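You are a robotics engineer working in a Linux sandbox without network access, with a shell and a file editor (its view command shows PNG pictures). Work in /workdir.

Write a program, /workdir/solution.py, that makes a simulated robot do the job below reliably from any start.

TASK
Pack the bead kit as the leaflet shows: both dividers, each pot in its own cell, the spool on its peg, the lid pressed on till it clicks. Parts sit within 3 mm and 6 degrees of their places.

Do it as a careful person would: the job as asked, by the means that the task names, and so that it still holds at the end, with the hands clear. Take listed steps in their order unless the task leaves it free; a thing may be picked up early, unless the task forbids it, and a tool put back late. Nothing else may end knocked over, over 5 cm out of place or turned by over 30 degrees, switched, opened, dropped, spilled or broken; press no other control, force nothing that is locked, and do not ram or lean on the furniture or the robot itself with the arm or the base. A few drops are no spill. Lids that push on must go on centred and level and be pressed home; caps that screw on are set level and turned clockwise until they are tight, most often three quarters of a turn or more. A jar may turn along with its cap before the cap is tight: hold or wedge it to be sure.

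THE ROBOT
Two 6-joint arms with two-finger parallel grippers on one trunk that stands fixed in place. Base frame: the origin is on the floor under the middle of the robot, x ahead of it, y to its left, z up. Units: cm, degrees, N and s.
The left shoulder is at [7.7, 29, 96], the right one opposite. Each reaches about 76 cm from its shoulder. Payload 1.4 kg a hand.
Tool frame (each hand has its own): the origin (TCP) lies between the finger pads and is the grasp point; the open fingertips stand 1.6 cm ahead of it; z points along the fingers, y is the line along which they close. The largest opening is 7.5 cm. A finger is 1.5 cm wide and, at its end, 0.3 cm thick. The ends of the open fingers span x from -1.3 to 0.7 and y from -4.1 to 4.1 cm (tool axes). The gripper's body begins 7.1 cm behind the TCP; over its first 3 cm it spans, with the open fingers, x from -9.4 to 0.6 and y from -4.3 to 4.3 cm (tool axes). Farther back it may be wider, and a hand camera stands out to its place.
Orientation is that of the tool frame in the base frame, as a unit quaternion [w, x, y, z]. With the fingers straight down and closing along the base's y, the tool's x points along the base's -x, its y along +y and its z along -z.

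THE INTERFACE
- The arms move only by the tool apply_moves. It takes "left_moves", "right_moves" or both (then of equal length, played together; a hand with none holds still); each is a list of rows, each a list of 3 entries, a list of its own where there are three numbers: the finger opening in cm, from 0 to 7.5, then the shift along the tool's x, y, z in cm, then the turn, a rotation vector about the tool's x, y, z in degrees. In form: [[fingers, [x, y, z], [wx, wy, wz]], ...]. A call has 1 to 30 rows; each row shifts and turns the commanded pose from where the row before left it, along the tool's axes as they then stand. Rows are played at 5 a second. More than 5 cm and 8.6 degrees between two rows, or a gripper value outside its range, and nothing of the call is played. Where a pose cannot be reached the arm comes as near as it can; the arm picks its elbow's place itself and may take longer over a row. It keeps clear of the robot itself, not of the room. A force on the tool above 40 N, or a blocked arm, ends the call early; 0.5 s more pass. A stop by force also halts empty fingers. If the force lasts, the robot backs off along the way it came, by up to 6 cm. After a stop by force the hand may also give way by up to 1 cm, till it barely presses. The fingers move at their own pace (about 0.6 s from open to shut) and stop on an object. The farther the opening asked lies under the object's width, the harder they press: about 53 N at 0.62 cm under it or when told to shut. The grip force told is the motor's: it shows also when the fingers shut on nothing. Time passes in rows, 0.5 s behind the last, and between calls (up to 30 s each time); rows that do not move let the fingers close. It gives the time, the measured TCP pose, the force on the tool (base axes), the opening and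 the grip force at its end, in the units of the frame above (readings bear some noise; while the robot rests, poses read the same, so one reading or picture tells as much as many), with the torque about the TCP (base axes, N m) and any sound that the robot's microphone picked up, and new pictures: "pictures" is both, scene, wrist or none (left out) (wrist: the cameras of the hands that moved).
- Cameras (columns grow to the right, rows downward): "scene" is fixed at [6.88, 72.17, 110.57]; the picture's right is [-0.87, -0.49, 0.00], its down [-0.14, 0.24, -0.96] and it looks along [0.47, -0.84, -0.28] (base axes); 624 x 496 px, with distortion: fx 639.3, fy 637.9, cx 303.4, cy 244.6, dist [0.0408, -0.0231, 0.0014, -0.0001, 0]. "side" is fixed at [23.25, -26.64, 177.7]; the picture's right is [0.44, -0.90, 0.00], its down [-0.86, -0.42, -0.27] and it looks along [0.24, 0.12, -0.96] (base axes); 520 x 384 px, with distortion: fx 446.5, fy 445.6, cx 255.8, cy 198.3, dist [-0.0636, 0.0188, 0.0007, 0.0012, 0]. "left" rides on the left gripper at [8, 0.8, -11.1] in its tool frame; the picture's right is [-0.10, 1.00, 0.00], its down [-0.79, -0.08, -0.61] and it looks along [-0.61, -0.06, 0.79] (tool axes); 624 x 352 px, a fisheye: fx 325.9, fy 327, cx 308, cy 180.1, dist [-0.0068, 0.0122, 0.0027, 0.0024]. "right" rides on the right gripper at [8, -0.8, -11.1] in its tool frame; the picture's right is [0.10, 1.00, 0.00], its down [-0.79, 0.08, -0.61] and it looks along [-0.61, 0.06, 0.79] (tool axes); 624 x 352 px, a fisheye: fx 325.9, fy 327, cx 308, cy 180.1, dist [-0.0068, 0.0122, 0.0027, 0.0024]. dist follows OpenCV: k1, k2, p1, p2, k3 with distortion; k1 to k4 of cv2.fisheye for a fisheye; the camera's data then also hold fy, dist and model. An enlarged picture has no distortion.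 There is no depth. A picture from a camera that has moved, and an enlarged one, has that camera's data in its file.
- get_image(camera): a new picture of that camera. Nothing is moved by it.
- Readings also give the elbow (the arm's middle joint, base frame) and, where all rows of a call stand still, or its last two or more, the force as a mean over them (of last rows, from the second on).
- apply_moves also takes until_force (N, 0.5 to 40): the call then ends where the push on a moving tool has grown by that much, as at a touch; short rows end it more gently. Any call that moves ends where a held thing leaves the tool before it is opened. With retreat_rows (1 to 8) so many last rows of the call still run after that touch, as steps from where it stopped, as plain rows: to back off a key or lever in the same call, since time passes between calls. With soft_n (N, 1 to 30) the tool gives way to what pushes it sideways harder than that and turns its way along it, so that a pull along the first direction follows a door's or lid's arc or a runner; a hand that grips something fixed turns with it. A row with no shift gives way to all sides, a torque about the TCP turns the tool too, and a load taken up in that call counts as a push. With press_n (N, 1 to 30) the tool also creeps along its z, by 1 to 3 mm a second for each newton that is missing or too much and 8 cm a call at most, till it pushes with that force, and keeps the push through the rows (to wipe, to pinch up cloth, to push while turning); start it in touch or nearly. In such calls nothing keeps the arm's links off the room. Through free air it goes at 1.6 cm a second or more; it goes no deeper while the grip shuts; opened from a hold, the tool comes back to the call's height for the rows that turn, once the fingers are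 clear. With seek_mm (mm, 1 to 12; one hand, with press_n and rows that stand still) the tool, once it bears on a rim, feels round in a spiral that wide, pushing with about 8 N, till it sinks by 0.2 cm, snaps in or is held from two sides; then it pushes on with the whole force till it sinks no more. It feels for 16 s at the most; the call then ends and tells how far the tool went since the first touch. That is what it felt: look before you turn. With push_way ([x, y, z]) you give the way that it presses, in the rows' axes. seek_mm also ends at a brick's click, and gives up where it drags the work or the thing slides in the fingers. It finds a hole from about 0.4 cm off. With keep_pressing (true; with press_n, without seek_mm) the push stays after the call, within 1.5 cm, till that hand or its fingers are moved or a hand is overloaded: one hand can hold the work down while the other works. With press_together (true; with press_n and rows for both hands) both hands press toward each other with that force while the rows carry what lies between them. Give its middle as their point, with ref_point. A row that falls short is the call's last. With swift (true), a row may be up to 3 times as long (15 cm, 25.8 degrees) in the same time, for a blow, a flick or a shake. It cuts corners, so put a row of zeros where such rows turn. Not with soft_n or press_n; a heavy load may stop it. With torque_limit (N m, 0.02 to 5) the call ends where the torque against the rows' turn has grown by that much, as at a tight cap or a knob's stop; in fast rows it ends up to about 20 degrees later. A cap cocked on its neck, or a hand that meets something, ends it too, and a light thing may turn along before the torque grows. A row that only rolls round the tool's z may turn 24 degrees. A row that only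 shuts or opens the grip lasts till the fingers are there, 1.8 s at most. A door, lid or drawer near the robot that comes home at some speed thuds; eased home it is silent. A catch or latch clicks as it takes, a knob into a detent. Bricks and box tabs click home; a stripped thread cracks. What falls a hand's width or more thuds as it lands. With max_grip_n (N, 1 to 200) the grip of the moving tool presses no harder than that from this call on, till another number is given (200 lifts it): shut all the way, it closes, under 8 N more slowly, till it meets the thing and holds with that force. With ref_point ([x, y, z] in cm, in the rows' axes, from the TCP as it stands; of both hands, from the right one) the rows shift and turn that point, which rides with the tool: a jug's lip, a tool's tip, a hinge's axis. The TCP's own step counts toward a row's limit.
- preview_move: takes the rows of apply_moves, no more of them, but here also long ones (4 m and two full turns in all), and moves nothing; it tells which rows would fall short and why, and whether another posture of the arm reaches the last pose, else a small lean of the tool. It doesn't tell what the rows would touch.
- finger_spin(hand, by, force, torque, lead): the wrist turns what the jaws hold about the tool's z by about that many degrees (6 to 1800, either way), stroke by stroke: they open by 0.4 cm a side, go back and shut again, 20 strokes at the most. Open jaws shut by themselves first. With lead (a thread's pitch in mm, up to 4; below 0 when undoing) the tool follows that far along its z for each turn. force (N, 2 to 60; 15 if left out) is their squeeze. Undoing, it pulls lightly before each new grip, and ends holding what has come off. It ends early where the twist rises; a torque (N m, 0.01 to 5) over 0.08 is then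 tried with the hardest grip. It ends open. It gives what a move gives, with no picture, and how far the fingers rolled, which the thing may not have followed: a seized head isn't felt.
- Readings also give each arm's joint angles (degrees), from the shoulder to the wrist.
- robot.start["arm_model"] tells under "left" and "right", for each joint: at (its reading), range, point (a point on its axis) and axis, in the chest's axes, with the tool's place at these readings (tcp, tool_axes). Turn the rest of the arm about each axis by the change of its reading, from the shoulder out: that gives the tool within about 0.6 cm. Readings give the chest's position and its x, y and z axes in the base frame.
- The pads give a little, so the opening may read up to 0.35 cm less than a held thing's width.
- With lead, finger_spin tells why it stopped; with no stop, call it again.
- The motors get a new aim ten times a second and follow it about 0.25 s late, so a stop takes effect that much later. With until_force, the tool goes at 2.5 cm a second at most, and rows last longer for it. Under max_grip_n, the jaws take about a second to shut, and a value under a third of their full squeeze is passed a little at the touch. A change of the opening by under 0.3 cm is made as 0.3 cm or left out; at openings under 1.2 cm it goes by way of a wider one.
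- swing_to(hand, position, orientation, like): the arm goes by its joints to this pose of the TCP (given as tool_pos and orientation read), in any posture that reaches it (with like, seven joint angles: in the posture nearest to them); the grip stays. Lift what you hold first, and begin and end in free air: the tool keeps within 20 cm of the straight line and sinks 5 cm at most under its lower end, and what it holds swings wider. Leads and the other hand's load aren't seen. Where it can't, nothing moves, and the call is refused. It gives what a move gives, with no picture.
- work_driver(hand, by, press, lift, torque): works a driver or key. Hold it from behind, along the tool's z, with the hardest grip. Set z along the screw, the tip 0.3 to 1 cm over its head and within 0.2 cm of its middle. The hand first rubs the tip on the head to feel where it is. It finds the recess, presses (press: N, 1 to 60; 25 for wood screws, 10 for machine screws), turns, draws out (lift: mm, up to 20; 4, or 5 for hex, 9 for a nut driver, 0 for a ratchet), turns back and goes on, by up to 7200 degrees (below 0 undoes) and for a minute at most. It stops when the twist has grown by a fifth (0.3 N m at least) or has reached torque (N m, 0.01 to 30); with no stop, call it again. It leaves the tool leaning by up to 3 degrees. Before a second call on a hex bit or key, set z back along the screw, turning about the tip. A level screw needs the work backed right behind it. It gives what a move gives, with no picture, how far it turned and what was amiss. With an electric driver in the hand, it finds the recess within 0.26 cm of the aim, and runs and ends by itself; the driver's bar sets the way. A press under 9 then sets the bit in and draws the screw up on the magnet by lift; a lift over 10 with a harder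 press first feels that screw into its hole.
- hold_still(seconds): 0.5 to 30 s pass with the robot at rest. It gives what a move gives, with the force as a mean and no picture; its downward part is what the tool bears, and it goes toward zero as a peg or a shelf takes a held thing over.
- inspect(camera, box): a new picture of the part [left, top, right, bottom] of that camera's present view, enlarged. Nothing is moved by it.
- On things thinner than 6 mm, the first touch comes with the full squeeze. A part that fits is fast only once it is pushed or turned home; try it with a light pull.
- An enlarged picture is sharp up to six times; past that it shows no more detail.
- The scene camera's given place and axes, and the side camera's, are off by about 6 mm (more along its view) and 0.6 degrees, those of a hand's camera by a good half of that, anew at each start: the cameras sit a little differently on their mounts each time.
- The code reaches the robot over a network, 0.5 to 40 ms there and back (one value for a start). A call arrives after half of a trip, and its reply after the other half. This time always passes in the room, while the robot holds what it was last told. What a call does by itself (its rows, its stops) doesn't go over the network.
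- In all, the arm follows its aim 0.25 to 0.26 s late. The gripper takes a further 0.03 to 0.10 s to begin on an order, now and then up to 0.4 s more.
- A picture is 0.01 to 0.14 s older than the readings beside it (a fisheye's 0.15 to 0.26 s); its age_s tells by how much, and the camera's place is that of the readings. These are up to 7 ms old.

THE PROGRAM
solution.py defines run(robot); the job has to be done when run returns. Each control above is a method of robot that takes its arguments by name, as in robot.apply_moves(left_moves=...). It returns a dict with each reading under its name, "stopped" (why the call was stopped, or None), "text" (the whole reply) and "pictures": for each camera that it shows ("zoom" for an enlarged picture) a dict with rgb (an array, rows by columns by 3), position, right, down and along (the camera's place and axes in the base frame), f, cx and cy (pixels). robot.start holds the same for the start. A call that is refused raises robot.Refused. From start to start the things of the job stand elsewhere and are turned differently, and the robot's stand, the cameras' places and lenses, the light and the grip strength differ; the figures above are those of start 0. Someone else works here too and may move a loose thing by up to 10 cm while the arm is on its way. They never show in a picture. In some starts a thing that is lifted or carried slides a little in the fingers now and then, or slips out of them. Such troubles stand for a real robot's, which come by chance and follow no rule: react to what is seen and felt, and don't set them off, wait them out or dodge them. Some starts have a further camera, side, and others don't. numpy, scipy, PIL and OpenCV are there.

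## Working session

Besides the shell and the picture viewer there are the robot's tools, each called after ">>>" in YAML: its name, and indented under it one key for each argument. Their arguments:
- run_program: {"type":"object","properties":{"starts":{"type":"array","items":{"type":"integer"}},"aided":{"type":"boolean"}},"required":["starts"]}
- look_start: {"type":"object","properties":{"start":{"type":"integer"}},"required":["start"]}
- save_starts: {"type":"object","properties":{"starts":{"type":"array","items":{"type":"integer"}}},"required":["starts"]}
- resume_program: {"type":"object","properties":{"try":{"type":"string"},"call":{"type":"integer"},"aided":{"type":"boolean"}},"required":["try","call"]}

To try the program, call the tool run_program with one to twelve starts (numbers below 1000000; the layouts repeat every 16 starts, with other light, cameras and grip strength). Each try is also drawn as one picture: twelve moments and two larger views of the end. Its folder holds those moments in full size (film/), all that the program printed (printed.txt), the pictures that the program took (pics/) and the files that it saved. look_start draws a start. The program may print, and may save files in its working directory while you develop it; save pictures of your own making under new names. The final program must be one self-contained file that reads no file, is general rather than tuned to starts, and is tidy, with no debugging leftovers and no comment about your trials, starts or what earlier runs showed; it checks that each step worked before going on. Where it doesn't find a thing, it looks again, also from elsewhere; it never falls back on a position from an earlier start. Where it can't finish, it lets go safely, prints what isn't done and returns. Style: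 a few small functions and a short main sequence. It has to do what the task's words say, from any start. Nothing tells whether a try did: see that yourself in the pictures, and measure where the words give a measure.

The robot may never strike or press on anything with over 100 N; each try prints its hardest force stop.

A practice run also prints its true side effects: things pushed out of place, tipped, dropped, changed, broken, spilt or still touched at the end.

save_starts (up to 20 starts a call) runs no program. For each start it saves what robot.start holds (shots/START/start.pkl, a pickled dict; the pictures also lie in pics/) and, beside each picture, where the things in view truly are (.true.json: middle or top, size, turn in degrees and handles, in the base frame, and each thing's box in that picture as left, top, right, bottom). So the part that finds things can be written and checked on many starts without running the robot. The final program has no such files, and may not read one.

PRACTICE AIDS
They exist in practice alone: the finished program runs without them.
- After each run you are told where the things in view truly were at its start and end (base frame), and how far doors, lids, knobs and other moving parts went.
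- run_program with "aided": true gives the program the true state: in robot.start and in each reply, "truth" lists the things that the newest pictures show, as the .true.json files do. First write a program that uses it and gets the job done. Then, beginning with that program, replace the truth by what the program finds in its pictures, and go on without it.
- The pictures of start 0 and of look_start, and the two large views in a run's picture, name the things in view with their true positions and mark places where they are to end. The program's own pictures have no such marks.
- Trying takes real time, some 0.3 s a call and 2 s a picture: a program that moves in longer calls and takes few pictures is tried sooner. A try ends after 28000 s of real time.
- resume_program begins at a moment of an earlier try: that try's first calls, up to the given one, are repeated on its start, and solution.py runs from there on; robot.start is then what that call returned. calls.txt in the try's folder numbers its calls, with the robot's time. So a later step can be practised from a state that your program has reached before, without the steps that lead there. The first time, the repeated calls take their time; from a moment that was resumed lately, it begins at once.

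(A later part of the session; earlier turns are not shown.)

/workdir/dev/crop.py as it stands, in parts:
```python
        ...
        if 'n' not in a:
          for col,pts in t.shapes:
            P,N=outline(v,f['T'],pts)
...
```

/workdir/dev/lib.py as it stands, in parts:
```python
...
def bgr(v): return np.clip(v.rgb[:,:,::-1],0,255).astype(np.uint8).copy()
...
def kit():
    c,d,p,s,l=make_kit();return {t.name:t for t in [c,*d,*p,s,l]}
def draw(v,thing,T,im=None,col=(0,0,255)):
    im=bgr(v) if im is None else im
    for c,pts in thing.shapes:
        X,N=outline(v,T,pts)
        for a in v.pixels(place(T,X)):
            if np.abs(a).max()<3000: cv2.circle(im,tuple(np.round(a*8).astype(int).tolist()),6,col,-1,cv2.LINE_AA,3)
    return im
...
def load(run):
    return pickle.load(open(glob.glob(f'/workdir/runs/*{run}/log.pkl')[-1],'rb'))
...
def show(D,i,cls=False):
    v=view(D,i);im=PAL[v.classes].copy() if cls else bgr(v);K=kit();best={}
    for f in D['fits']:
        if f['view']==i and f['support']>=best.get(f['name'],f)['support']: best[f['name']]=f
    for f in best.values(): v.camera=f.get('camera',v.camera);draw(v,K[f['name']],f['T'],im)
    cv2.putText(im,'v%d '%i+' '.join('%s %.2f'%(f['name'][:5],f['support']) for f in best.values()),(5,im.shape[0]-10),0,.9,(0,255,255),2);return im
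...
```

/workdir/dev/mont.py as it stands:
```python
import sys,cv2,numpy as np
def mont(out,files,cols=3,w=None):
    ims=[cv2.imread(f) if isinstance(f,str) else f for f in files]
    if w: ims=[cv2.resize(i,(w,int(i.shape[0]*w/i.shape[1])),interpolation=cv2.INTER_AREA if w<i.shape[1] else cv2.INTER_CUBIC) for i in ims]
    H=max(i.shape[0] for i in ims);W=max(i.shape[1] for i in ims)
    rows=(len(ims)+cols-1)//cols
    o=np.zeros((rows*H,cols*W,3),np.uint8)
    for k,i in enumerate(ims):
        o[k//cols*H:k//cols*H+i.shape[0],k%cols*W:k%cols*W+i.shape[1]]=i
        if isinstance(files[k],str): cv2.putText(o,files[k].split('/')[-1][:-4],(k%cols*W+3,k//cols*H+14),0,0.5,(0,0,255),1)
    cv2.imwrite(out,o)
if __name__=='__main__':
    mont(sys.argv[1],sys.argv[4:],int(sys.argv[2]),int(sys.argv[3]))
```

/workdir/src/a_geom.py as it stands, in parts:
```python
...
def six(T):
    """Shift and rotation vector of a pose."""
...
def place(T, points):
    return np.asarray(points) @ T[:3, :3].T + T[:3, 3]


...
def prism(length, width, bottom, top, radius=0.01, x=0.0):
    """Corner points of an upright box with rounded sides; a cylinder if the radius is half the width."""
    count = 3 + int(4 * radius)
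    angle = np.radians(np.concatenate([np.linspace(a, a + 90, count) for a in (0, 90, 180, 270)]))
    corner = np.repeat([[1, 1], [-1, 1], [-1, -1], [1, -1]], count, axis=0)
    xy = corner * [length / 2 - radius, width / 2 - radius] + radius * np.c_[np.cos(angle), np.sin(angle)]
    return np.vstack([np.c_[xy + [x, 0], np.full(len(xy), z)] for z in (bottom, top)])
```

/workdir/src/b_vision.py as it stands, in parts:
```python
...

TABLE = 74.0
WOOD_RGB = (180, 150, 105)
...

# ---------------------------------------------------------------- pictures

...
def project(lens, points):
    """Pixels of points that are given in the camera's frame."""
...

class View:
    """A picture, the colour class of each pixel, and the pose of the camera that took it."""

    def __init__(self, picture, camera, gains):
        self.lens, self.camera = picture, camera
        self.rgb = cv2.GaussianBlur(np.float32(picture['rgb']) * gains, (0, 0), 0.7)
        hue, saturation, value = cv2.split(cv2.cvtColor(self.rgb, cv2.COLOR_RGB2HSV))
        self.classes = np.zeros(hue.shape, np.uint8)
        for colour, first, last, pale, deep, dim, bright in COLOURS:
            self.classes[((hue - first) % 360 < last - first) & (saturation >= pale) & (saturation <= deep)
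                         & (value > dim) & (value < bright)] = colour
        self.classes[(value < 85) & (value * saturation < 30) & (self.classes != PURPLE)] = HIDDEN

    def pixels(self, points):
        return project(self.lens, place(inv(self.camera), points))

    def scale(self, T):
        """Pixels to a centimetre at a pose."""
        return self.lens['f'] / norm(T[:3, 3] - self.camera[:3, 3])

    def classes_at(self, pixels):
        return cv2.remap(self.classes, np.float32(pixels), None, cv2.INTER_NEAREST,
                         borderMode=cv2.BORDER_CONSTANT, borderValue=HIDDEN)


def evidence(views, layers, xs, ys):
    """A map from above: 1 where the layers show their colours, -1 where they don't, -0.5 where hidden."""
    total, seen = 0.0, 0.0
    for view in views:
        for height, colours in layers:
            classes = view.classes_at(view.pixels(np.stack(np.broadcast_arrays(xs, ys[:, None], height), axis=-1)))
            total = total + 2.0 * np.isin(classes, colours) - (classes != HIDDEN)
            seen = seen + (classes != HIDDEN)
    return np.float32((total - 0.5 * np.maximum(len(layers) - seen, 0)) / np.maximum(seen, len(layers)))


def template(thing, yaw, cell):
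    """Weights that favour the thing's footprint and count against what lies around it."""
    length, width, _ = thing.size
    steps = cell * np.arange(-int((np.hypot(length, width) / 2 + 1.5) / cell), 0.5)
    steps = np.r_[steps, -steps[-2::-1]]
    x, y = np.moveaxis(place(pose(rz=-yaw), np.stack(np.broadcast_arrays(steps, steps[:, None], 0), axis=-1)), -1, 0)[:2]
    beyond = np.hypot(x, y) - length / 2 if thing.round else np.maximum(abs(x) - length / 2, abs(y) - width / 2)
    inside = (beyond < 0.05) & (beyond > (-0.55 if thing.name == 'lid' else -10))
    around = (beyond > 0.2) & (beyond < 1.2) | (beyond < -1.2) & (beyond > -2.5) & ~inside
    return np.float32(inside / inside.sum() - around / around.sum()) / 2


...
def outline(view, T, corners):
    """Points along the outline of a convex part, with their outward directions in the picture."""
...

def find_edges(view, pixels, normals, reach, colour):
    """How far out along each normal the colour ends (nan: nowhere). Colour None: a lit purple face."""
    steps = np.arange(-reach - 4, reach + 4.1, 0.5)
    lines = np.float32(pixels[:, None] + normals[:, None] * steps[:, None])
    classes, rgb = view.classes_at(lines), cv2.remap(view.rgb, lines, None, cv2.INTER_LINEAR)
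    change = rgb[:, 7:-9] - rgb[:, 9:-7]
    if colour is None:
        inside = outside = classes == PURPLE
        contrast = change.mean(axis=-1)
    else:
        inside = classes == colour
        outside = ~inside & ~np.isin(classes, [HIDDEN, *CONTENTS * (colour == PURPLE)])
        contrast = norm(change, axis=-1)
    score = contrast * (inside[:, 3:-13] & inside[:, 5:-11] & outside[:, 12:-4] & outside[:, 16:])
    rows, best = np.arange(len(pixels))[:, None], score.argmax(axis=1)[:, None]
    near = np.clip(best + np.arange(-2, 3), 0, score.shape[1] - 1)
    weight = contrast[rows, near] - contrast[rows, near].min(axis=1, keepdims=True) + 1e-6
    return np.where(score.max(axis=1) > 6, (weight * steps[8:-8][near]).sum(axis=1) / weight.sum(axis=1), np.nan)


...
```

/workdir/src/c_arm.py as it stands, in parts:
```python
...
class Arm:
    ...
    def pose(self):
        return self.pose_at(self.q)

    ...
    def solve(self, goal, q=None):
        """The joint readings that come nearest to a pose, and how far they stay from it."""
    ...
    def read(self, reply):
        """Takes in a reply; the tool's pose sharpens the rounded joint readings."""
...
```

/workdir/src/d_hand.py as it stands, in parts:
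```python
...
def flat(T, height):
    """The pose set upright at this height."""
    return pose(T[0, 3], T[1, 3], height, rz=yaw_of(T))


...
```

```bash
cd /workdir && cp -r src dev/src_013 && python3 - <<'E'
import re
s=open('src/b_vision.py').read()
a=s.index('TABLE = 74.0'); b=s.index('# ---------------------------------------------------------------- pictures')
s=s[:a]+'''TABLE, FLOOR, RIM = 74.0, 0.4, 3.0  # the heights of the table, and of the case's floor and rim above it
WOOD_RGB = (180, 150, 105)
SEEN, WOOD, PURPLE, PALE, GREEN, TEAL, PINK, YELLOW, BLUE, ORANGE = (1 << bit for bit in range(10))
CONTENTS = GREEN | TEAL | PINK | YELLOW | BLUE | ORANGE
COLOURS = [  # the ranges of hue, saturation and brightness
    (WOOD, 20, 48, 0.27, 0.66, 55, 999), (PALE, 0, 360, 0, 0.26, 90, 999),
    (PURPLE, 254, 300, 0.14, 1, 55, 999), (PURPLE, -60, 16, 0.14, 0.36, 70, 160),
    (GREEN, 70, 142, 0.25, 1, 55, 999), (TEAL, 150, 188, 0.4, 1, 45, 999),
    (PINK, -26, -2, 0.47, 1, 60, 999), (PINK, -32, 2, 0.3, 1, 180, 999),
    (YELLOW, 38, 66, 0.68, 1, 60, 999), (YELLOW, 42, 66, 0.52, 1, 180, 999),
    (BLUE, 194, 222, 0.48, 1, 55, 999), (BLUE, 194, 222, 0.36, 1, 170, 999),
    (ORANGE, 8, 29, 0.66, 1, 60, 999), (ORANGE, 14, 29, 0.5, 1, 190, 999)]


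@dataclass(eq=False)
class Thing:
    name: str
    size: tuple  # length, width, height
    layers: list  # for the search: (height, colours) at which the footprint shows
    shapes: list  # for the fit: (own colours, background colours, corner points) of convex parts
    grips: list  # where the finger pads may take it: (x, y, z, yaw, width)
    seat: np.ndarray = None  # its pose in the case
    pose: np.ndarray = None  # where it was last seen

    @property
    def round(self):
        return self.size[0] == self.size[1]

    def turned(self, T):
        """The poses in which it looks the same as at T."""
        return [T @ pose(rz=turn) for turn in range(0, 360, 15 if self.round else 360 if self.name == 'case' else 180)]


def divider(name, length, colour, yaw, off_centre):
    body = np.vstack([prism(length, 0.3, 0.23, 2.4), prism(length - 0.4, 0.12, 0, 0)])
    return Thing(name, (length, 0.3, 2.4), [(2.3, colour)], [(colour, SEEN, body)],
                 [(-off_centre, 0, 1.85, 0, 0.3)], pose(3, 0, FLOOR, rz=yaw))


def pot(name, colour, x, y):
    return Thing(name, (3.8, 3.8, 4.2), [(4.2, colour), (3.4, colour)], [(colour, SEEN, prism(3.8, 3.8, 3.3, 4.17, 1.9))],
                 [(0, 0, 3.85, 0, 3.8)], pose(3 + 2.57 * x, 2.22 * y, FLOOR))


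def make_kit():
    case = Thing('case', (16.6, 9.4, RIM), [(RIM, PURPLE | CONTENTS), (0.1, PURPLE | CONTENTS)],
                 [(PURPLE, WOOD, np.vstack([prism(16.6, 9.4, 0.1, 2.9, 0.3), prism(16.4, 9.2, 0, RIM, 0.2)])),
                  (PURPLE, PURPLE, prism(0.3, 8.2, 2.8, 2.8, x=-2.15))],
                 [(0, y, 2.2, yaw, 0.3) for y in (-4.55, 4.55) for yaw in (0, 180)]
                 + [(-2.15, y, 2, yaw, 0.3) for y in (-1.5, 1.5) for yaw in (90, 270)])
    dividers = [divider('long divider', 9.9, PALE, 0, 0), divider('short divider', 8.7, GREEN, 90, -1.3)]
    pots = [pot('pink pot', PINK, -1, 1), pot('yellow pot', YELLOW, 1, 1),
            pot('blue pot', BLUE, -1, -1), pot('orange pot', ORANGE, 1, -1)]
    spool = Thing('spool', (4.6, 4.6, 4), [(4, PALE), (4, PALE), (0.4, TEAL)],
                  [(PALE, SEEN, prism(4.6, 4.6, 3.78, 4, 2.3)), (PALE | TEAL, SEEN, prism(4.6, 4.6, 0, 4, 2.3))],
                  [(0, 0, 3.7, 0, 4.6)], pose(-5.15, 0, FLOOR))
    lid = Thing('lid', (17.2, 10, 5.4), [(0.6, PURPLE)],
                [(PURPLE, SEEN, prism(17.2, 10, 0, 0.85, 0.05)), (PURPLE, SEEN, prism(6.2, 1.25, 4.55, 5.35, 0.15))],
                [(0, 0, 4.7, 0, 1.25), (0, 0, 4.7, 90, 6.2)], pose(z=2.2))
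    return case, dividers, pots, spool, lid


'''+s[b:]
a=s.index('class View:'); b=s.index('def template(')
s=s[:a]+'''class View:
    """A picture, the colours that each pixel may show (none on the dark hands), and the pose of its camera."""

    def __init__(self, picture, camera, gains):
        self.lens, self.camera = picture, camera
        self.rgb = cv2.GaussianBlur(np.float32(picture['rgb']) * gains, (0, 0), 0.7)
        hue, saturation, value = cv2.split(cv2.cvtColor(self.rgb, cv2.COLOR_RGB2HSV))
        self.colours = np.full(hue.shape, SEEN, np.uint16)
        for colour, first, last, pale, deep, dim, bright in COLOURS:
            self.colours[((hue - first) % 360 < last - first) & (saturation >= pale) & (saturation <= deep)
                         & (value > dim) & (value < bright)] |= colour
        self.colours[(value < 85) & (value * saturation < 30) & (self.colours & PURPLE == 0)] = 0

    def pixels(self, points):
        return project(self.lens, place(inv(self.camera), points))

    def scale(self, T):
        """Pixels to a centimetre at a pose."""
        return self.lens['f'] / norm(T[:3, 3] - self.camera[:3, 3])

    def shows(self, pixels, colours):
        return cv2.remap(self.colours, np.float32(pixels), None, cv2.INTER_NEAREST) & colours > 0


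def evidence(views, layers, xs, ys):
    """A map from above: 1 where the layers show their colours, -1 where they don't, -0.5 where hidden."""
    total, seen = 0.0, 0.0
    for view in views:
        for height, colours in layers:
            pixels = view.pixels(np.stack(np.broadcast_arrays(xs, ys[:, None], height), axis=-1))
            total, seen = total + 2.0 * view.shows(pixels, colours), seen + view.shows(pixels, SEEN)
    return np.float32((total - seen - 0.5 * np.maximum(len(layers) - seen, 0)) / np.maximum(seen, len(layers)))


'''+s[b:]
a=s.index('def find_edges(')
s=s[:a]+'''def find_edges(view, pixels, normals, reach, own, background):
    """How far out along each normal the own colours end (nan: nowhere); before the same colour, a lit face."""
    steps = np.arange(-reach - 4, reach + 4.1, 0.5)
    lines = np.float32(pixels[:, None] + normals[:, None] * steps[:, None])
    rgb = cv2.remap(view.rgb, lines, None, cv2.INTER_LINEAR)
    change, inside, outside = rgb[:, 7:-9] - rgb[:, 9:-7], view.shows(lines, own), view.shows(lines, background)
    contrast, outside = (change.mean(axis=-1), outside) if own == background else (norm(change, axis=-1), outside & ~inside)
    score = contrast * (inside[:, 3:-13] & inside[:, 5:-11] & outside[:, 12:-4] & outside[:, 16:])
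    rows, best = np.arange(len(pixels))[:, None], score.argmax(axis=1)[:, None]
    near = np.clip(best + np.arange(-2, 3), 0, score.shape[1] - 1)
    weight = contrast[rows, near] - contrast[rows, near].min(axis=1, keepdims=True) + 1e-6
    return np.where(score.max(axis=1) > 6, (weight * steps[8:-8][near]).sum(axis=1) / weight.sum(axis=1), np.nan)


def edges_near(view, thing, T, reach, lowest):
    """Points of the thing's outline, their outward directions, the edges that the picture has near them,
    and how many points are in plain view."""
    found = []
    for own, background, corners in thing.shapes:
        if own != background or reach < 0.3:
            points, normals = outline(view, T, corners)
            pixels = view.pixels(place(T, points))
            out = find_edges(view, pixels, normals, reach * view.scale(T), own, background)
            plain = view.shows(pixels[:, None] + normals[:, None] * [[-2], [4]], own | background).all(axis=1)
            found.append((points, normals, pixels + normals * out[:, None], plain))
    points, normals, edges, plain = map(np.concatenate, zip(*found))
    useful = place(T, points)[:, 2] > lowest
    good = useful & np.isfinite(edges[:, 0])
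    return points[good], normals[good], edges[good], np.sum(useful & plain | good)


WEIGHT = 30


def refine(views, thing, guess, slack, reach=0.8, lowest=0):
    """Fits the thing's outlines above the lowest height to the pictures, within slack (six numbers, own axes) of a guess.

    Returns the pose and the share of the visible outline that the pictures bear out.
    """
    def misses(shift):
        T = guess @ pose(*shift)
        return np.concatenate([((view.pixels(place(T, points)) - edges) * normals).sum(axis=1) / view.scale(guess)
                               for view, (points, normals, edges, _) in zip(views, found)]) / (reach / 3)

    shift = np.zeros(6)
    for reach in np.geomspace(reach, max(0.06, 2 / views[0].scale(guess)), 9):
        found = [edges_near(view, thing, guess @ pose(*shift), reach, lowest) for view in views]
        if len(misses(shift)) < 12:
            return guess, 0.0
        for _ in range(3):
            miss = misses(shift)
            slope = np.transpose([(misses(shift + step) - miss) / 0.01 for step in 0.01 * np.eye(6)])
            weighted = slope.T * WEIGHT * len(views) / len(miss) / (1 + miss ** 2)
            shift = shift - np.linalg.solve(weighted @ slope + np.diag(1 / np.square(slack)),
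                                            weighted @ miss + shift / np.square(slack))
    return guess @ pose(*shift), np.sum(abs(misses(shift)) < 2) / max(40, sum(count for *_, count in found))
'''
open('src/b_vision.py','w').write(s)
s=open('dev/lib.py').read()
s=s.replace("for c,pts in thing.shapes:","for *c,pts in thing.shapes:").replace("PAL[v.classes].copy()","paint(v)")
s+='''
def paint(v):
    im=np.zeros(v.rgb.shape,np.uint8)
    for bit,c in((SEEN,(120,120,120)),(WOOD,(70,110,140)),(PURPLE,(200,60,150)),(PALE,(255,255,255)),(GREEN,(0,200,0)),(TEAL,(130,130,0)),(PINK,(180,100,255)),(YELLOW,(0,255,255)),(BLUE,(255,120,0)),(ORANGE,(0,120,255))): im[v.colours&bit>0]=c
    im[v.colours&(PALE|PURPLE)==PALE|PURPLE]=(255,190,230)
    return im
def drawfit(v,thing,T,im):
    for a,b,corners in thing.shapes:
        P,N=outline(v,T,corners);px=v.pixels(place(T,P));o=find_edges(v,px,N,4,a,b)
        vis=v.shows(px[:,None]+N[:,None]*[[-2],[4]],a|b).all(1)
        for p,d,k in zip(px,o,vis):
            col=(0,255,0) if abs(d)<1.3 else (0,255,255) if np.isfinite(d) else (0,0,255) if k else (255,0,0)
            if np.abs(p).max()<3000: cv2.circle(im,tuple(np.round(p*8).astype(int).tolist()),9,col,-1,cv2.LINE_AA,3)
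    return im
def sheet(ims,w=470):
    H=max(i.shape[0]*w//i.shape[1] for i in ims);ims=[cv2.resize(i,(w,i.shape[0]*w//i.shape[1]),interpolation=cv2.INTER_AREA if i.shape[1]>w else cv2.INTER_CUBIC) for i in ims]
    mont('/workdir/dev/a.png',[cv2.copyMakeBorder(i,0,H-i.shape[0],0,0,0) for i in ims],min(len(ims),max(1,1900//w)),w)
def label(im,t): cv2.putText(im,t,(5,im.shape[0]-10),0,.9,(0,255,255),2);return im
'''
open('dev/lib.py','w').write(s)
s=open('dev/crop.py').read().replace("for col,pts in t.shapes","for *col,pts in t.shapes");open('dev/crop.py','w').write(s)
open('dev/u4.py','w').write('''# u4.py run views... [c] [wN]: edge points found for the logged fits
from lib import *
a=sys.argv[1:];w=[int(x[1:]) for x in a if x[0]=='w'] or [470];ims=[];K=kit()
for x in a:
    if 'start' in x: D=load(x)
    elif x[0].isdigit():
        r=[int(k) for k in x.split('-')]
        for i in range(r[0],r[-1]+1):
            v=view(D,i);im=bgr(v);best={}
            for f in D['fits']:
                if f['view']==i and f['support']>=best.get(f['name'],f)['support']: best[f['name']]=f
            for f in best.values(): v.camera=f['camera'];drawfit(v,K[f['name']],f['T'],im)
            ims.append(label(im,'v%d '%i+' '.join('%s %.2f'%(f['name'][:5],f['support']) for f in best.values())))
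            if 'c' in a: ims.append(paint(v))
sheet(ims,w[0])
''')
E
cat > dev/w3.py <<'E'
# replays the two-view observations with the present vision and compares with the truth
from lib import *
import lib
K=kit();case=K['case']
a=sys.argv[1:];showv=[int(x[1:]) for x in a if x[0]=='v'];ims=[]
for x in a:
    if x[0]=='W': lib.WEIGHT=float(x[1:])
for run in [x for x in a if 'start' in x]:
    D=load(run);F=D['fits'];last=None;rows={}
    for n,f in enumerate(F):
        if len(f['views'])<2 or f['view']!=f['views'][0]: continue
        t=K[f['name']];held=f['args'][0][1]==0.2;vs=[view(D,i) for i in f['views']];sup=[]
        C=F[n-2]['guess']
        for k,(v,slack) in enumerate(zip(vs,((1,1,0.15,0.3,0.3,4),(1.5,1.5,1,0.5,0.5,1)))):
            seen,s=refine([v],case,flat(C,F[n-2]['guess'][2,3]),slack,1.2);sup.append(s)
            if k==0: C=seen
            v.camera=C@inv(seen)@v.camera
        g=f['guess']
        if held and last==t.name: g=vs[0].camera@hold
        if not held: g=C@t.seat
        slack=((0.5,0.5,0.3,0.3,0.3,0.01) if t.round else (0.5,0.2,0.3,0.2,4,1)) if held else ((0.5,0.5,0.05,0.1,0.1,0.01) if t.round else (0.05,0.3,0.3,0.3,2,2))
        T,s=refine(vs,t,g,slack,0.7,C[2,3]+2.5)
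        if held: hold=inv(vs[0].camera)@T
        last=t.name if held else None
        tr=D['views'][f['views'][1]]['truth'];tc=pose(*tr['case']['centre'][:2],74,rz=tr['case']['yaw'])
        true=place(inv(tc),tr[t.name]['centre']);est=place(inv(C)@T,[0,0,t.size[2]/2]);old=place(inv(F[n-2]['T'])@f['T'],[0,0,t.size[2]/2])
        rows.setdefault((t.name[:5],held),[]).append(np.r_[est-true,old-true,s,sup])
        if 'q' not in a: print(f['views'],t.name[:6],'H' if held else '-','err',est-true,'chg',six(inv(g)@T),'sup',np.r_[sup,s],'old',np.r_[F[n-2]['support'],F[n-1]['support'],f['support']])
        if f['views'][1] in showv:
            for v in vs: ims.append(label(drawfit(v,t,T,drawfit(v,case,C,bgr(v))),'v%d'%v.number));ims.append(paint(v))
    for k,r in rows.items():
        r=np.array(r);print(run[-2:],k,len(r),'mean',r[:,:3].mean(0),'sd',r[:,:3].std(0),'| old',r[:,3:6].mean(0),r[:,3:6].std(0),'minsup',r[:,6:].min(0))
if ims: sheet(ims)
E
cd dev && time python3 w3.py 013_start19 | cut -c1-190
```

```text
[33, 34] long d H err [ 0.04  0.05 -0.03] chg [-0.29 -0.01 -0.10  0.28 -0.04  0.13] sup [ 0.98  0.95  0.96] old [ 0.96  0.77  0.63]
[35, 36] long d H err [ 0.06  0.00 -0.11] chg [ 0.01  0.00 -0.01  0.14  0.17  0.01] sup [ 0.97  0.96  0.92] old [ 0.98  0.76  0.67]
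[37, 38] long d H err [ 0.10 -0.01 -0.08] chg [-0.01  0.00  0.01  0.01 -0.11  0.01] sup [ 0.99  0.93  0.93] old [ 0.98  0.77  0.62]
[39, 40] long d H err [ 0.11 -0.01  0.01] chg [ 0.01  0.00 -0.00  0.04 -0.01 -0.01] sup [ 0.97  0.95  0.91] old [ 0.97  0.76  0.73]
[41, 42] long d H err [ 0.06  0.01 -0.07] chg [-0.00 -0.00  0.01 -0.01 -0.09  0.02] sup [ 0.96  0.96  0.96] old [ 0.94  0.77  0.68]
[43, 44] long d H err [-0.05  0.10 -0.08] chg [ 0.02  0.00  0.04  0.00  0.23  0.03] sup [ 0.92  0.81  0.97] old [ 0.92  0.66  0.60]
[45, 46] long d H err [ 0.04  0.03 -0.06] chg [-0.01 -0.01 -0.07  0.01 -0.14 -0.04] sup [ 0.94  0.96  0.91] old [ 0.88  0.92  0.53]
[47, 48] long d H err [-0.00  0.02 -0.05] chg [-0.00  0.01  0.05  0.00  0.06  0.01] sup [ 0.92  0.94  0.96] old [ 0.92  0.62  0.46]
[49, 50] long d - err [-0.09  0.07 -0.05] chg [ 0.03 -0.03 -0.05  0.00  0.20 -0.02] sup [ 0.92  0.91  0.97] old [ 0.91  0.69  0.69]
[54, 55] short  H err [-0.12  0.00  0.06] chg [ 0.31 -0.02 -0.04  0.06 -0.11  0.15] sup [ 0.98  0.79  0.85] old [ 0.95  0.68  0.71]
[56, 57] short  H err [-0.08 -0.02  0.03] chg [ 0.00  0.00 -0.00  0.05  0.13 -0.02] sup [ 0.96  0.78  0.85] old [ 0.95  0.63  0.66]
[58, 59] short  H err [-0.08  0.07  0.03] chg [-0.01  0.00 -0.01 -0.06 -0.30  0.12] sup [ 0.96  0.80  0.87] old [ 0.92  0.79  0.58]
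[60, 61] short  H err [-0.07 -0.06 -0.03] chg [-0.03  0.00 -0.00  0.03  0.13  0.15] sup [ 0.98  0.83  0.85] old [ 0.94  0.65  0.63]
[62, 63] short  H err [-0.02 -0.00 -0.07] chg [-0.01 -0.00 -0.03 -0.02 -0.06  0.02] sup [ 0.98  0.88  0.83] old [ 0.94  0.67  0.61]
[64, 65] short  H err [-0.03 -0.04 -0.03] chg [ 0.02  0.01  0.00 -0.09 -0.05  0.15] sup [ 0.96  0.85  0.80] old [ 0.93  0.86  0.56]
[66, 67] short  H err [ 0.05 -0.05 -0.04] chg [-0.00 -0.01  0.03  0.02  0.12 -0.22] sup [ 0.97  0.79  0.86] old [ 0.95  0.64  0.69]
[68, 69] short  H err [-0.02 -0.08 -0.00] chg [-0.02 -0.00 -0.03 -0.04 -0.18  0.08] sup [ 0.97  0.90  0.82] old [ 0.94  0.64  0.66]
[70, 71] short  H err [ 0.01 -0.05 -0.02] chg [ 0.03 -0.01  0.03  0.01  0.16 -0.22] sup [ 0.97  0.80  0.84] old [ 0.94  0.69  0.67]
[72, 73] short  H err [-0.01 -0.03 -0.03] chg [-0.01  0.01 -0.02 -0.00 -0.00  0.16] sup [ 0.97  0.89  0.85] old [ 0.94  0.67  0.67]
[74, 75] short  H err [-0.11 -0.01  0.04] chg [ 0.02 -0.00  0.01 -0.11 -0.11  0.06] sup [ 0.97  0.81  0.82] old [ 0.93  0.86  0.54]
[76, 77] short  H err [-0.01 -0.09 -0.03] chg [-0.02 -0.01 -0.01 -0.02 -0.02 -0.19] sup [ 0.97  0.91  0.80] old [ 0.94  0.63  0.61]
[78, 79] short  H err [-0.07 -0.01 -0.02] chg [ 0.01  0.01  0.02 -0.05 -0.09  0.15] sup [ 0.96  0.78  0.84] old [ 0.94  0.86  0.58]
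[80, 81] short  H err [ 0.01 -0.08 -0.02] chg [-0.01 -0.00 -0.02  0.02  0.00  0.02] sup [ 0.97  0.82  0.96] old [ 0.94  0.88  0.49]
[82, 83] short  H err [ 0.03 -0.06 -0.03] chg [ 0.00 -0.03 -0.02  0.00 -0.38 -0.34] sup [ 0.96  0.80  0.94] old [ 0.92  0.79  0.52]
[84, 85] short  - err [-0.02  0.04  0.01] chg [ 0.01 -0.02  0.01  0.01 -0.57 -0.13] sup [ 0.96  0.80  0.93] old [ 0.96  0.86  0.67]
[87, 88] pink p H err [ 0.01  0.06 -0.03] chg [-0.33 -0.00  0.29 -0.14 -0.10 -0.00] sup [ 0.88  0.96  0.67] old [ 0.75  0.91  0.67]
[89, 90] pink p H err [ 0.05  0.08 -0.07] chg [ 0.01  0.00 -0.02 -0.02 -0.01  0.00] sup [ 0.72  0.94  0.79] old [ 0.53  0.89  0.77]
[91, 92] pink p H err [ 0.01  0.05 -0.02] chg [-0.01 -0.01 -0.00 -0.20  0.09 -0.00] sup [ 0.92  0.94  0.69] old [ 0.75  0.89  0.65]
[93, 94] pink p H err [ 0.01  0.04 -0.02] chg [ 0.00 -0.02 -0.00 -0.24  0.05 -0.00] sup [ 0.90  0.92  0.65] old [ 0.75  0.90  0.65]
[95, 96] pink p H err [ 0.11 -0.01 -0.11] chg [ 0.02  0.00 -0.06 -0.12  0.09  0.00] sup [ 0.93  0.91  0.64] old [ 0.71  0.89  0.65]
[97, 98] pink p H err [ 0.03  0.13 -0.01] chg [-0.05  0.01  0.08  0.19  0.06 -0.00] sup [ 0.81  0.91  0.88] old [ 0.70  0.84  0.87]
[99, 100] pink p - err [ 0.00  0.03 -0.05] chg [-0.20  0.21 -0.05 -0.01  0.01 -0.00] sup [ 0.96  0.92  0.91] old [ 0.81  0.89  0.94]
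[102, 103] yellow H err [-0.12 -0.01 -0.23] chg [-0.14  0.03  0.10  0.11 -0.13  0.00] sup [ 0.86  0.93  0.67] old [ 0.68  0.84  0.34]
[104, 105] yellow H err [-0.10  0.04 -0.27] chg [ 0.02  0.01 -0.01  0.10 -0.12 -0.00] sup [ 0.81  0.93  0.65] old [ 0.63  0.84  0.32]
[106, 107] yellow H err [-0.17 -0.05 -0.31] chg [ 0.03 -0.00 -0.03 -0.04 -0.12  0.00] sup [ 0.79  0.95  0.49] old [ 0.64  0.87  0.38]
[108, 109] yellow - err [ 0.04  0.05 -0.05] chg [ 0.28  0.10 -0.05 -0.08  0.00  0.00] sup [ 0.92  0.89  0.51] old [ 0.77  0.84  0.55]
[111, 112] blue p H err [ 0.01  0.11 -0.00] chg [-0.48 -0.05  0.30  0.10 -0.03  0.00] sup [ 0.96  0.90  0.72] old [ 0.68  0.81  0.58]
[113, 114] blue p H err [-0.01  0.11 -0.07] chg [-0.01  0.02  0.00  0.02 -0.11 -0.00] sup [ 0.96  0.89  0.72] old [ 0.73  0.86  0.54]
[115, 116] blue p H err [-0.24  0.11  0.00] chg [-0.03 -0.04  0.05  0.00 -0.15  0.00] sup [ 0.99  0.87  0.53] old [ 0.72  0.87  0.47]
[117, 118] blue p H err [ 0.00  0.08 -0.00] chg [ 0.04  0.02 -0.05 -0.17  0.24  0.00] sup [ 0.98  0.86  0.77] old [ 0.71  0.84  0.64]
[119, 120] blue p - err [-0.01 -0.03 -0.04] chg [-0.52 -0.21 -0.04 -0.03  0.01  0.00] sup [ 0.96  0.87  0.92] old [ 0.75  0.80  0.88]
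[122, 123] orange H err [-0.11  0.02 -0.12] chg [-0.38  0.00  0.26  0.24  0.18  0.00] sup [ 0.94  0.89  0.52] old [ 0.64  0.78  0.62]
[124, 125] orange H err [ 0.10 -0.01  0.04] chg [-0.06  0.07  0.08  0.02  0.34  0.00] sup [ 0.93  0.84  0.57] old [ 0.65  0.78  0.64]
[126, 127] orange H err [ 0.03  0.03  0.06] chg [-0.03 -0.11 -0.00 -0.23  0.46  0.00] sup [ 0.95  0.83  0.70] old [ 0.63  0.84  0.58]
[128, 129] orange - err [ 0.02  0.05 -0.02] chg [-0.20 -0.25 -0.02 -0.02  0.01 -0.00] sup [ 0.91  0.87  0.78] old [ 0.66  0.73  0.74]
[131, 132] spool H err [-0.06 -0.06  0.01] chg [-0.28  0.02  0.02  0.16  0.85 -0.00] sup [ 1.00  0.83  0.70] old [ 0.55  0.65  0.53]
[133, 134] spool H err [-0.02 -0.05 -0.04] chg [-0.04 -0.00  0.02  0.13  0.34  0.00] sup [ 0.97  0.84  0.73] old [ 0.53  0.67  0.55]
[135, 136] spool H err [-0.05 -0.10 -0.02] chg [-0.02  0.00  0.01  0.11  0.11  0.00] sup [ 0.98  0.83  0.74] old [ 0.53  0.66  0.56]
[137, 138] spool H err [-0.04 -0.09 -0.00] chg [ 0.01  0.01 -0.01  0.08  0.02 -0.00] sup [ 0.95  0.85  0.76] old [ 0.53  0.67  0.58]
[139, 140] spool H err [-0.04 -0.03 -0.03] chg [-0.01 -0.00  0.00  0.07  0.05  0.00] sup [ 0.96  0.84  0.71] old [ 0.52  0.68  0.55]
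[141, 142] spool H err [ 0.00  0.02 -0.04] chg [ 0.09 -0.05 -0.04  0.30  0.05 -0.00] sup [ 0.96  0.84  0.67] old [ 0.54  0.67  0.49]
[143, 144] spool H err [-0.04 -0.02 -0.02] chg [-0.10  0.06  0.04 -0.11 -0.01  0.00] sup [ 0.94  0.87  0.78] old [ 0.52  0.69  0.55]
[145, 146] spool H err [-0.01 -0.02 -0.06] chg [-0.00 -0.00 -0.00 -0.07  0.02  0.00] sup [ 0.96  0.84  0.76] old [ 0.53  0.65  0.53]
[147, 148] spool H err [-0.04 -0.09 -0.01] chg [ 0.04  0.01 -0.03 -0.19 -0.17  0.00] sup [ 0.86  0.85  0.88] old [ 0.45  0.75  0.26]
[149, 150] spool - err [-0.07 -0.03 -0.01] chg [ 0.06 -0.01 -0.01  0.10 -0.01  0.00] sup [ 1.00  0.90  0.84] old [ 0.55  0.71  0.42]
19 ('long ', True) 8 mean [ 0.04  0.02 -0.06] sd [ 0.05  0.03  0.03] | old [ 0.02  0.05  0.09] [ 0.08  0.05  0.13] minsup [ 0.91  0.92  0.81]
19 ('long ', False) 1 mean [-0.09  0.07 -0.05] sd [ 0.00  0.00  0.00] | old [-0.04  0.06 -0.01] [ 0.00  0.00  0.00] minsup [ 0.97  0.92  0.91]
19 ('short', True) 15 mean [-0.03 -0.03 -0.01] sd [ 0.05  0.04  0.03] | old [-0.00 -0.04 -0.02] [ 0.05  0.04  0.03] minsup [ 0.80  0.96  0.78]
19 ('short', False) 1 mean [-0.02  0.04  0.01] sd [ 0.00  0.00  0.00] | old [-0.04  0.02 -0.03] [ 0.00  0.00  0.00] minsup [ 0.93  0.96  0.80]
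19 ('pink ', True) 6 mean [ 0.04  0.06 -0.04] sd [ 0.04  0.05  0.03] | old [-0.02  0.12 -0.02] [ 0.07  0.10  0.04] minsup [ 0.64  0.72  0.91]
19 ('pink ', False) 1 mean [ 0.00  0.03 -0.05] sd [ 0.00  0.00  0.00] | old [-0.02  0.04 -0.06] [ 0.00  0.00  0.00] minsup [ 0.91  0.96  0.92]
19 ('yello', True) 3 mean [-0.13 -0.00 -0.27] sd [ 0.03  0.03  0.03] | old [-0.27  0.08 -0.65] [ 0.01  0.04  0.03] minsup [ 0.49  0.79  0.93]
19 ('yello', False) 1 mean [ 0.04  0.05 -0.05] sd [ 0.00  0.00  0.00] | old [ 0.13  0.00 -0.10] [ 0.00  0.00  0.00] minsup [ 0.51  0.92  0.89]
19 ('blue ', True) 4 mean [-0.06  0.10 -0.02] sd [ 0.10  0.01  0.03] | old [ 0.04  0.02  0.00] [ 0.05  0.07  0.05] minsup [ 0.53  0.96  0.86]
19 ('blue ', False) 1 mean [-0.01 -0.03 -0.04] sd [ 0.00  0.00  0.00] | old [-0.04 -0.05 -0.06] [ 0.00  0.00  0.00] minsup [ 0.92  0.96  0.87]
19 ('orang', True) 3 mean [ 0.00  0.02 -0.01] sd [ 0.09  0.02  0.08] | old [ 0.01  0.00 -0.03] [ 0.06  0.06  0.11] minsup [ 0.52  0.93  0.83]
19 ('orang', False) 1 mean [ 0.02  0.05 -0.02] sd [ 0.00  0.00  0.00] | old [ 0.02  0.02 -0.06] [ 0.00  0.00  0.00] minsup [ 0.78  0.91  0.87]
19 ('spool', True) 9 mean [-0.03 -0.05 -0.03] sd [ 0.02  0.04  0.02] | old [-0.01 -0.07  0.04] [ 0.02  0.03  0.02] minsup [ 0.67  0.86  0.83]
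19 ('spool', False) 1 mean [-0.07 -0.03 -0.01] sd [ 0.00  0.00  0.00] | old [-0.06 -0.02  0.01] [ 0.00  0.00  0.00] minsup [ 0.84  1.00  0.90]
real	0m12.576s
user	0m12.315s
sys	0m0.453s
```

```bash
cd /workdir/dev && python3 w3.py 013_start19 q v103 v109 v125 v116 >/dev/null; python3 w3.py 013_start20 013_start23 q | cut -c1-200
```

```text
20 ('long ', True) 15 mean [ 0.03  0.00 -0.01] sd [ 0.04  0.04  0.05] | old [ 0.00  0.03  0.17] [ 0.05  0.05  0.10] minsup [ 0.91  0.93  0.69]
20 ('long ', False) 1 mean [ 0.01 -0.06  0.03] sd [ 0.00  0.00  0.00] | old [-0.37 -0.04  0.03] [ 0.00  0.00  0.00] minsup [ 0.94  0.95  0.77]
20 ('short', True) 17 mean [-0.02  0.01  0.02] sd [ 0.05  0.05  0.04] | old [ 0.03  0.00  0.05] [ 0.05  0.04  0.06] minsup [ 0.76  0.96  0.75]
20 ('short', False) 1 mean [ 0.02  0.07 -2.27] sd [ 0.00  0.00  0.00] | old [ 0.01  0.32 -2.49] [ 0.00  0.00  0.00] minsup [ 0.74  0.97  0.85]
20 ('pink ', True) 5 mean [ 0.07  0.01 -0.00] sd [ 0.05  0.03  0.02] | old [ 0.12  0.06  0.03] [ 0.03  0.03  0.03] minsup [ 0.62  0.89  0.94]
20 ('pink ', False) 1 mean [ 0.00 -0.06 -0.04] sd [ 0.00  0.00  0.00] | old [ 0.02 -0.07 -0.04] [ 0.00  0.00  0.00] minsup [ 0.90  0.96  0.97]
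20 ('yello', True) 3 mean [-0.02 -0.03  0.01] sd [ 0.05  0.04  0.02] | old [ 0.04  0.57 -0.37] [ 0.10  0.38  0.21] minsup [ 0.71  0.91  0.78]
20 ('yello', False) 1 mean [ 0.20 -0.43 -1.15] sd [ 0.00  0.00  0.00] | old [-0.22 -0.89 -1.21] [ 0.00  0.00  0.00] minsup [ 0.11  0.94  0.90]
20 ('blue ', True) 4 mean [ 0.01 -0.08 -0.02] sd [ 0.01  0.03  0.02] | old [-0.04 -0.19  0.05] [ 0.11  0.05  0.08] minsup [ 0.51  0.85  0.75]
20 ('blue ', False) 1 mean [-0.10 -0.00 -0.05] sd [ 0.00  0.00  0.00] | old [-0.10 -0.01 -0.06] [ 0.00  0.00  0.00] minsup [ 0.84  0.89  0.74]
20 ('orang', True) 2 mean [ 0.05 -0.07 -0.01] sd [ 0.00  0.03  0.03] | old [ 0.05 -0.09 -0.03] [ 0.02  0.02  0.04] minsup [ 0.61  0.78  0.88]
23 ('long ', True) 15 mean [ 0.01  0.02 -0.03] sd [ 0.04  0.05  0.03] | old [ 0.01  0.04  0.12] [ 0.05  0.05  0.13] minsup [ 0.89  0.85  0.82]
23 ('long ', False) 1 mean [ 0.17  0.04 -2.20] sd [ 0.00  0.00  0.00] | old [-0.36  0.07 -2.55] [ 0.00  0.00  0.00] minsup [ 0.55  0.95  0.93]
23 ('short', True) 19 mean [-0.00  0.01  0.01] sd [ 0.04  0.04  0.03] | old [ 0.04 -0.00  0.07] [ 0.04  0.04  0.04] minsup [ 0.77  0.93  0.54]
23 ('short', False) 1 mean [-0.04 -0.29 -1.97] sd [ 0.00  0.00  0.00] | old [-0.05  0.34 -2.81] [ 0.00  0.00  0.00] minsup [ 0.60  0.87  0.77]
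23 ('pink ', True) 4 mean [-0.05 -0.01 -0.11] sd [ 0.04  0.05  0.05] | old [-0.06 -0.05 -0.08] [ 0.03  0.05  0.03] minsup [ 0.81  0.86  0.72]
23 ('pink ', False) 1 mean [-0.19  0.26 -0.36] sd [ 0.00  0.00  0.00] | old [ 0.06 -0.02 -0.06] [ 0.00  0.00  0.00] minsup [ 0.42  0.91  0.76]
23 ('yello', True) 3 mean [-0.20 -0.02 -0.32] sd [ 0.03  0.05  0.02] | old [-0.32 -0.11 -0.64] [ 0.08  0.10  0.12] minsup [ 0.54  0.77  0.85]
23 ('yello', False) 1 mean [-0.14  0.00 -0.45] sd [ 0.00  0.00  0.00] | old [-0.14 -0.03 -0.68] [ 0.00  0.00  0.00] minsup [ 0.40  0.92  0.97]
23 ('blue ', True) 9 mean [-0.00  0.06 -0.03] sd [ 0.04  0.05  0.05] | old [ 0.13  0.58  0.27] [ 0.16  0.24  0.12] minsup [ 0.45  0.63  0.87]
23 ('blue ', False) 1 mean [-0.28  0.32 -1.36] sd [ 0.00  0.00  0.00] | old [-0.16 -0.13 -0.93] [ 0.00  0.00  0.00] minsup [ 0.21  0.83  0.93]
23 ('orang', True) 6 mean [ 0.09  0.06  0.03] sd [ 0.03  0.03  0.03] | old [ 0.07  0.03 -0.04] [ 0.04  0.04  0.03] minsup [ 0.55  0.95  0.77]
23 ('orang', False) 1 mean [-0.40 -0.40 -1.14] sd [ 0.00  0.00  0.00] | old [-0.01 -0.10 -0.09] [ 0.00  0.00  0.00] minsup [ 0.27  0.98  0.80]
23 ('spool', True) 9 mean [-0.07  0.03 -0.04] sd [ 0.03  0.03  0.03] | old [-0.04 -0.02  0.03] [ 0.03  0.07  0.08] minsup [ 0.66  0.93  0.54]
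23 ('spool', False) 1 mean [-0.01 -0.02 -0.01] sd [ 0.00  0.00  0.00] | old [ 0.01 -0.01  0.02] [ 0.00  0.00  0.00] minsup [ 0.86  0.98  0.95]
```

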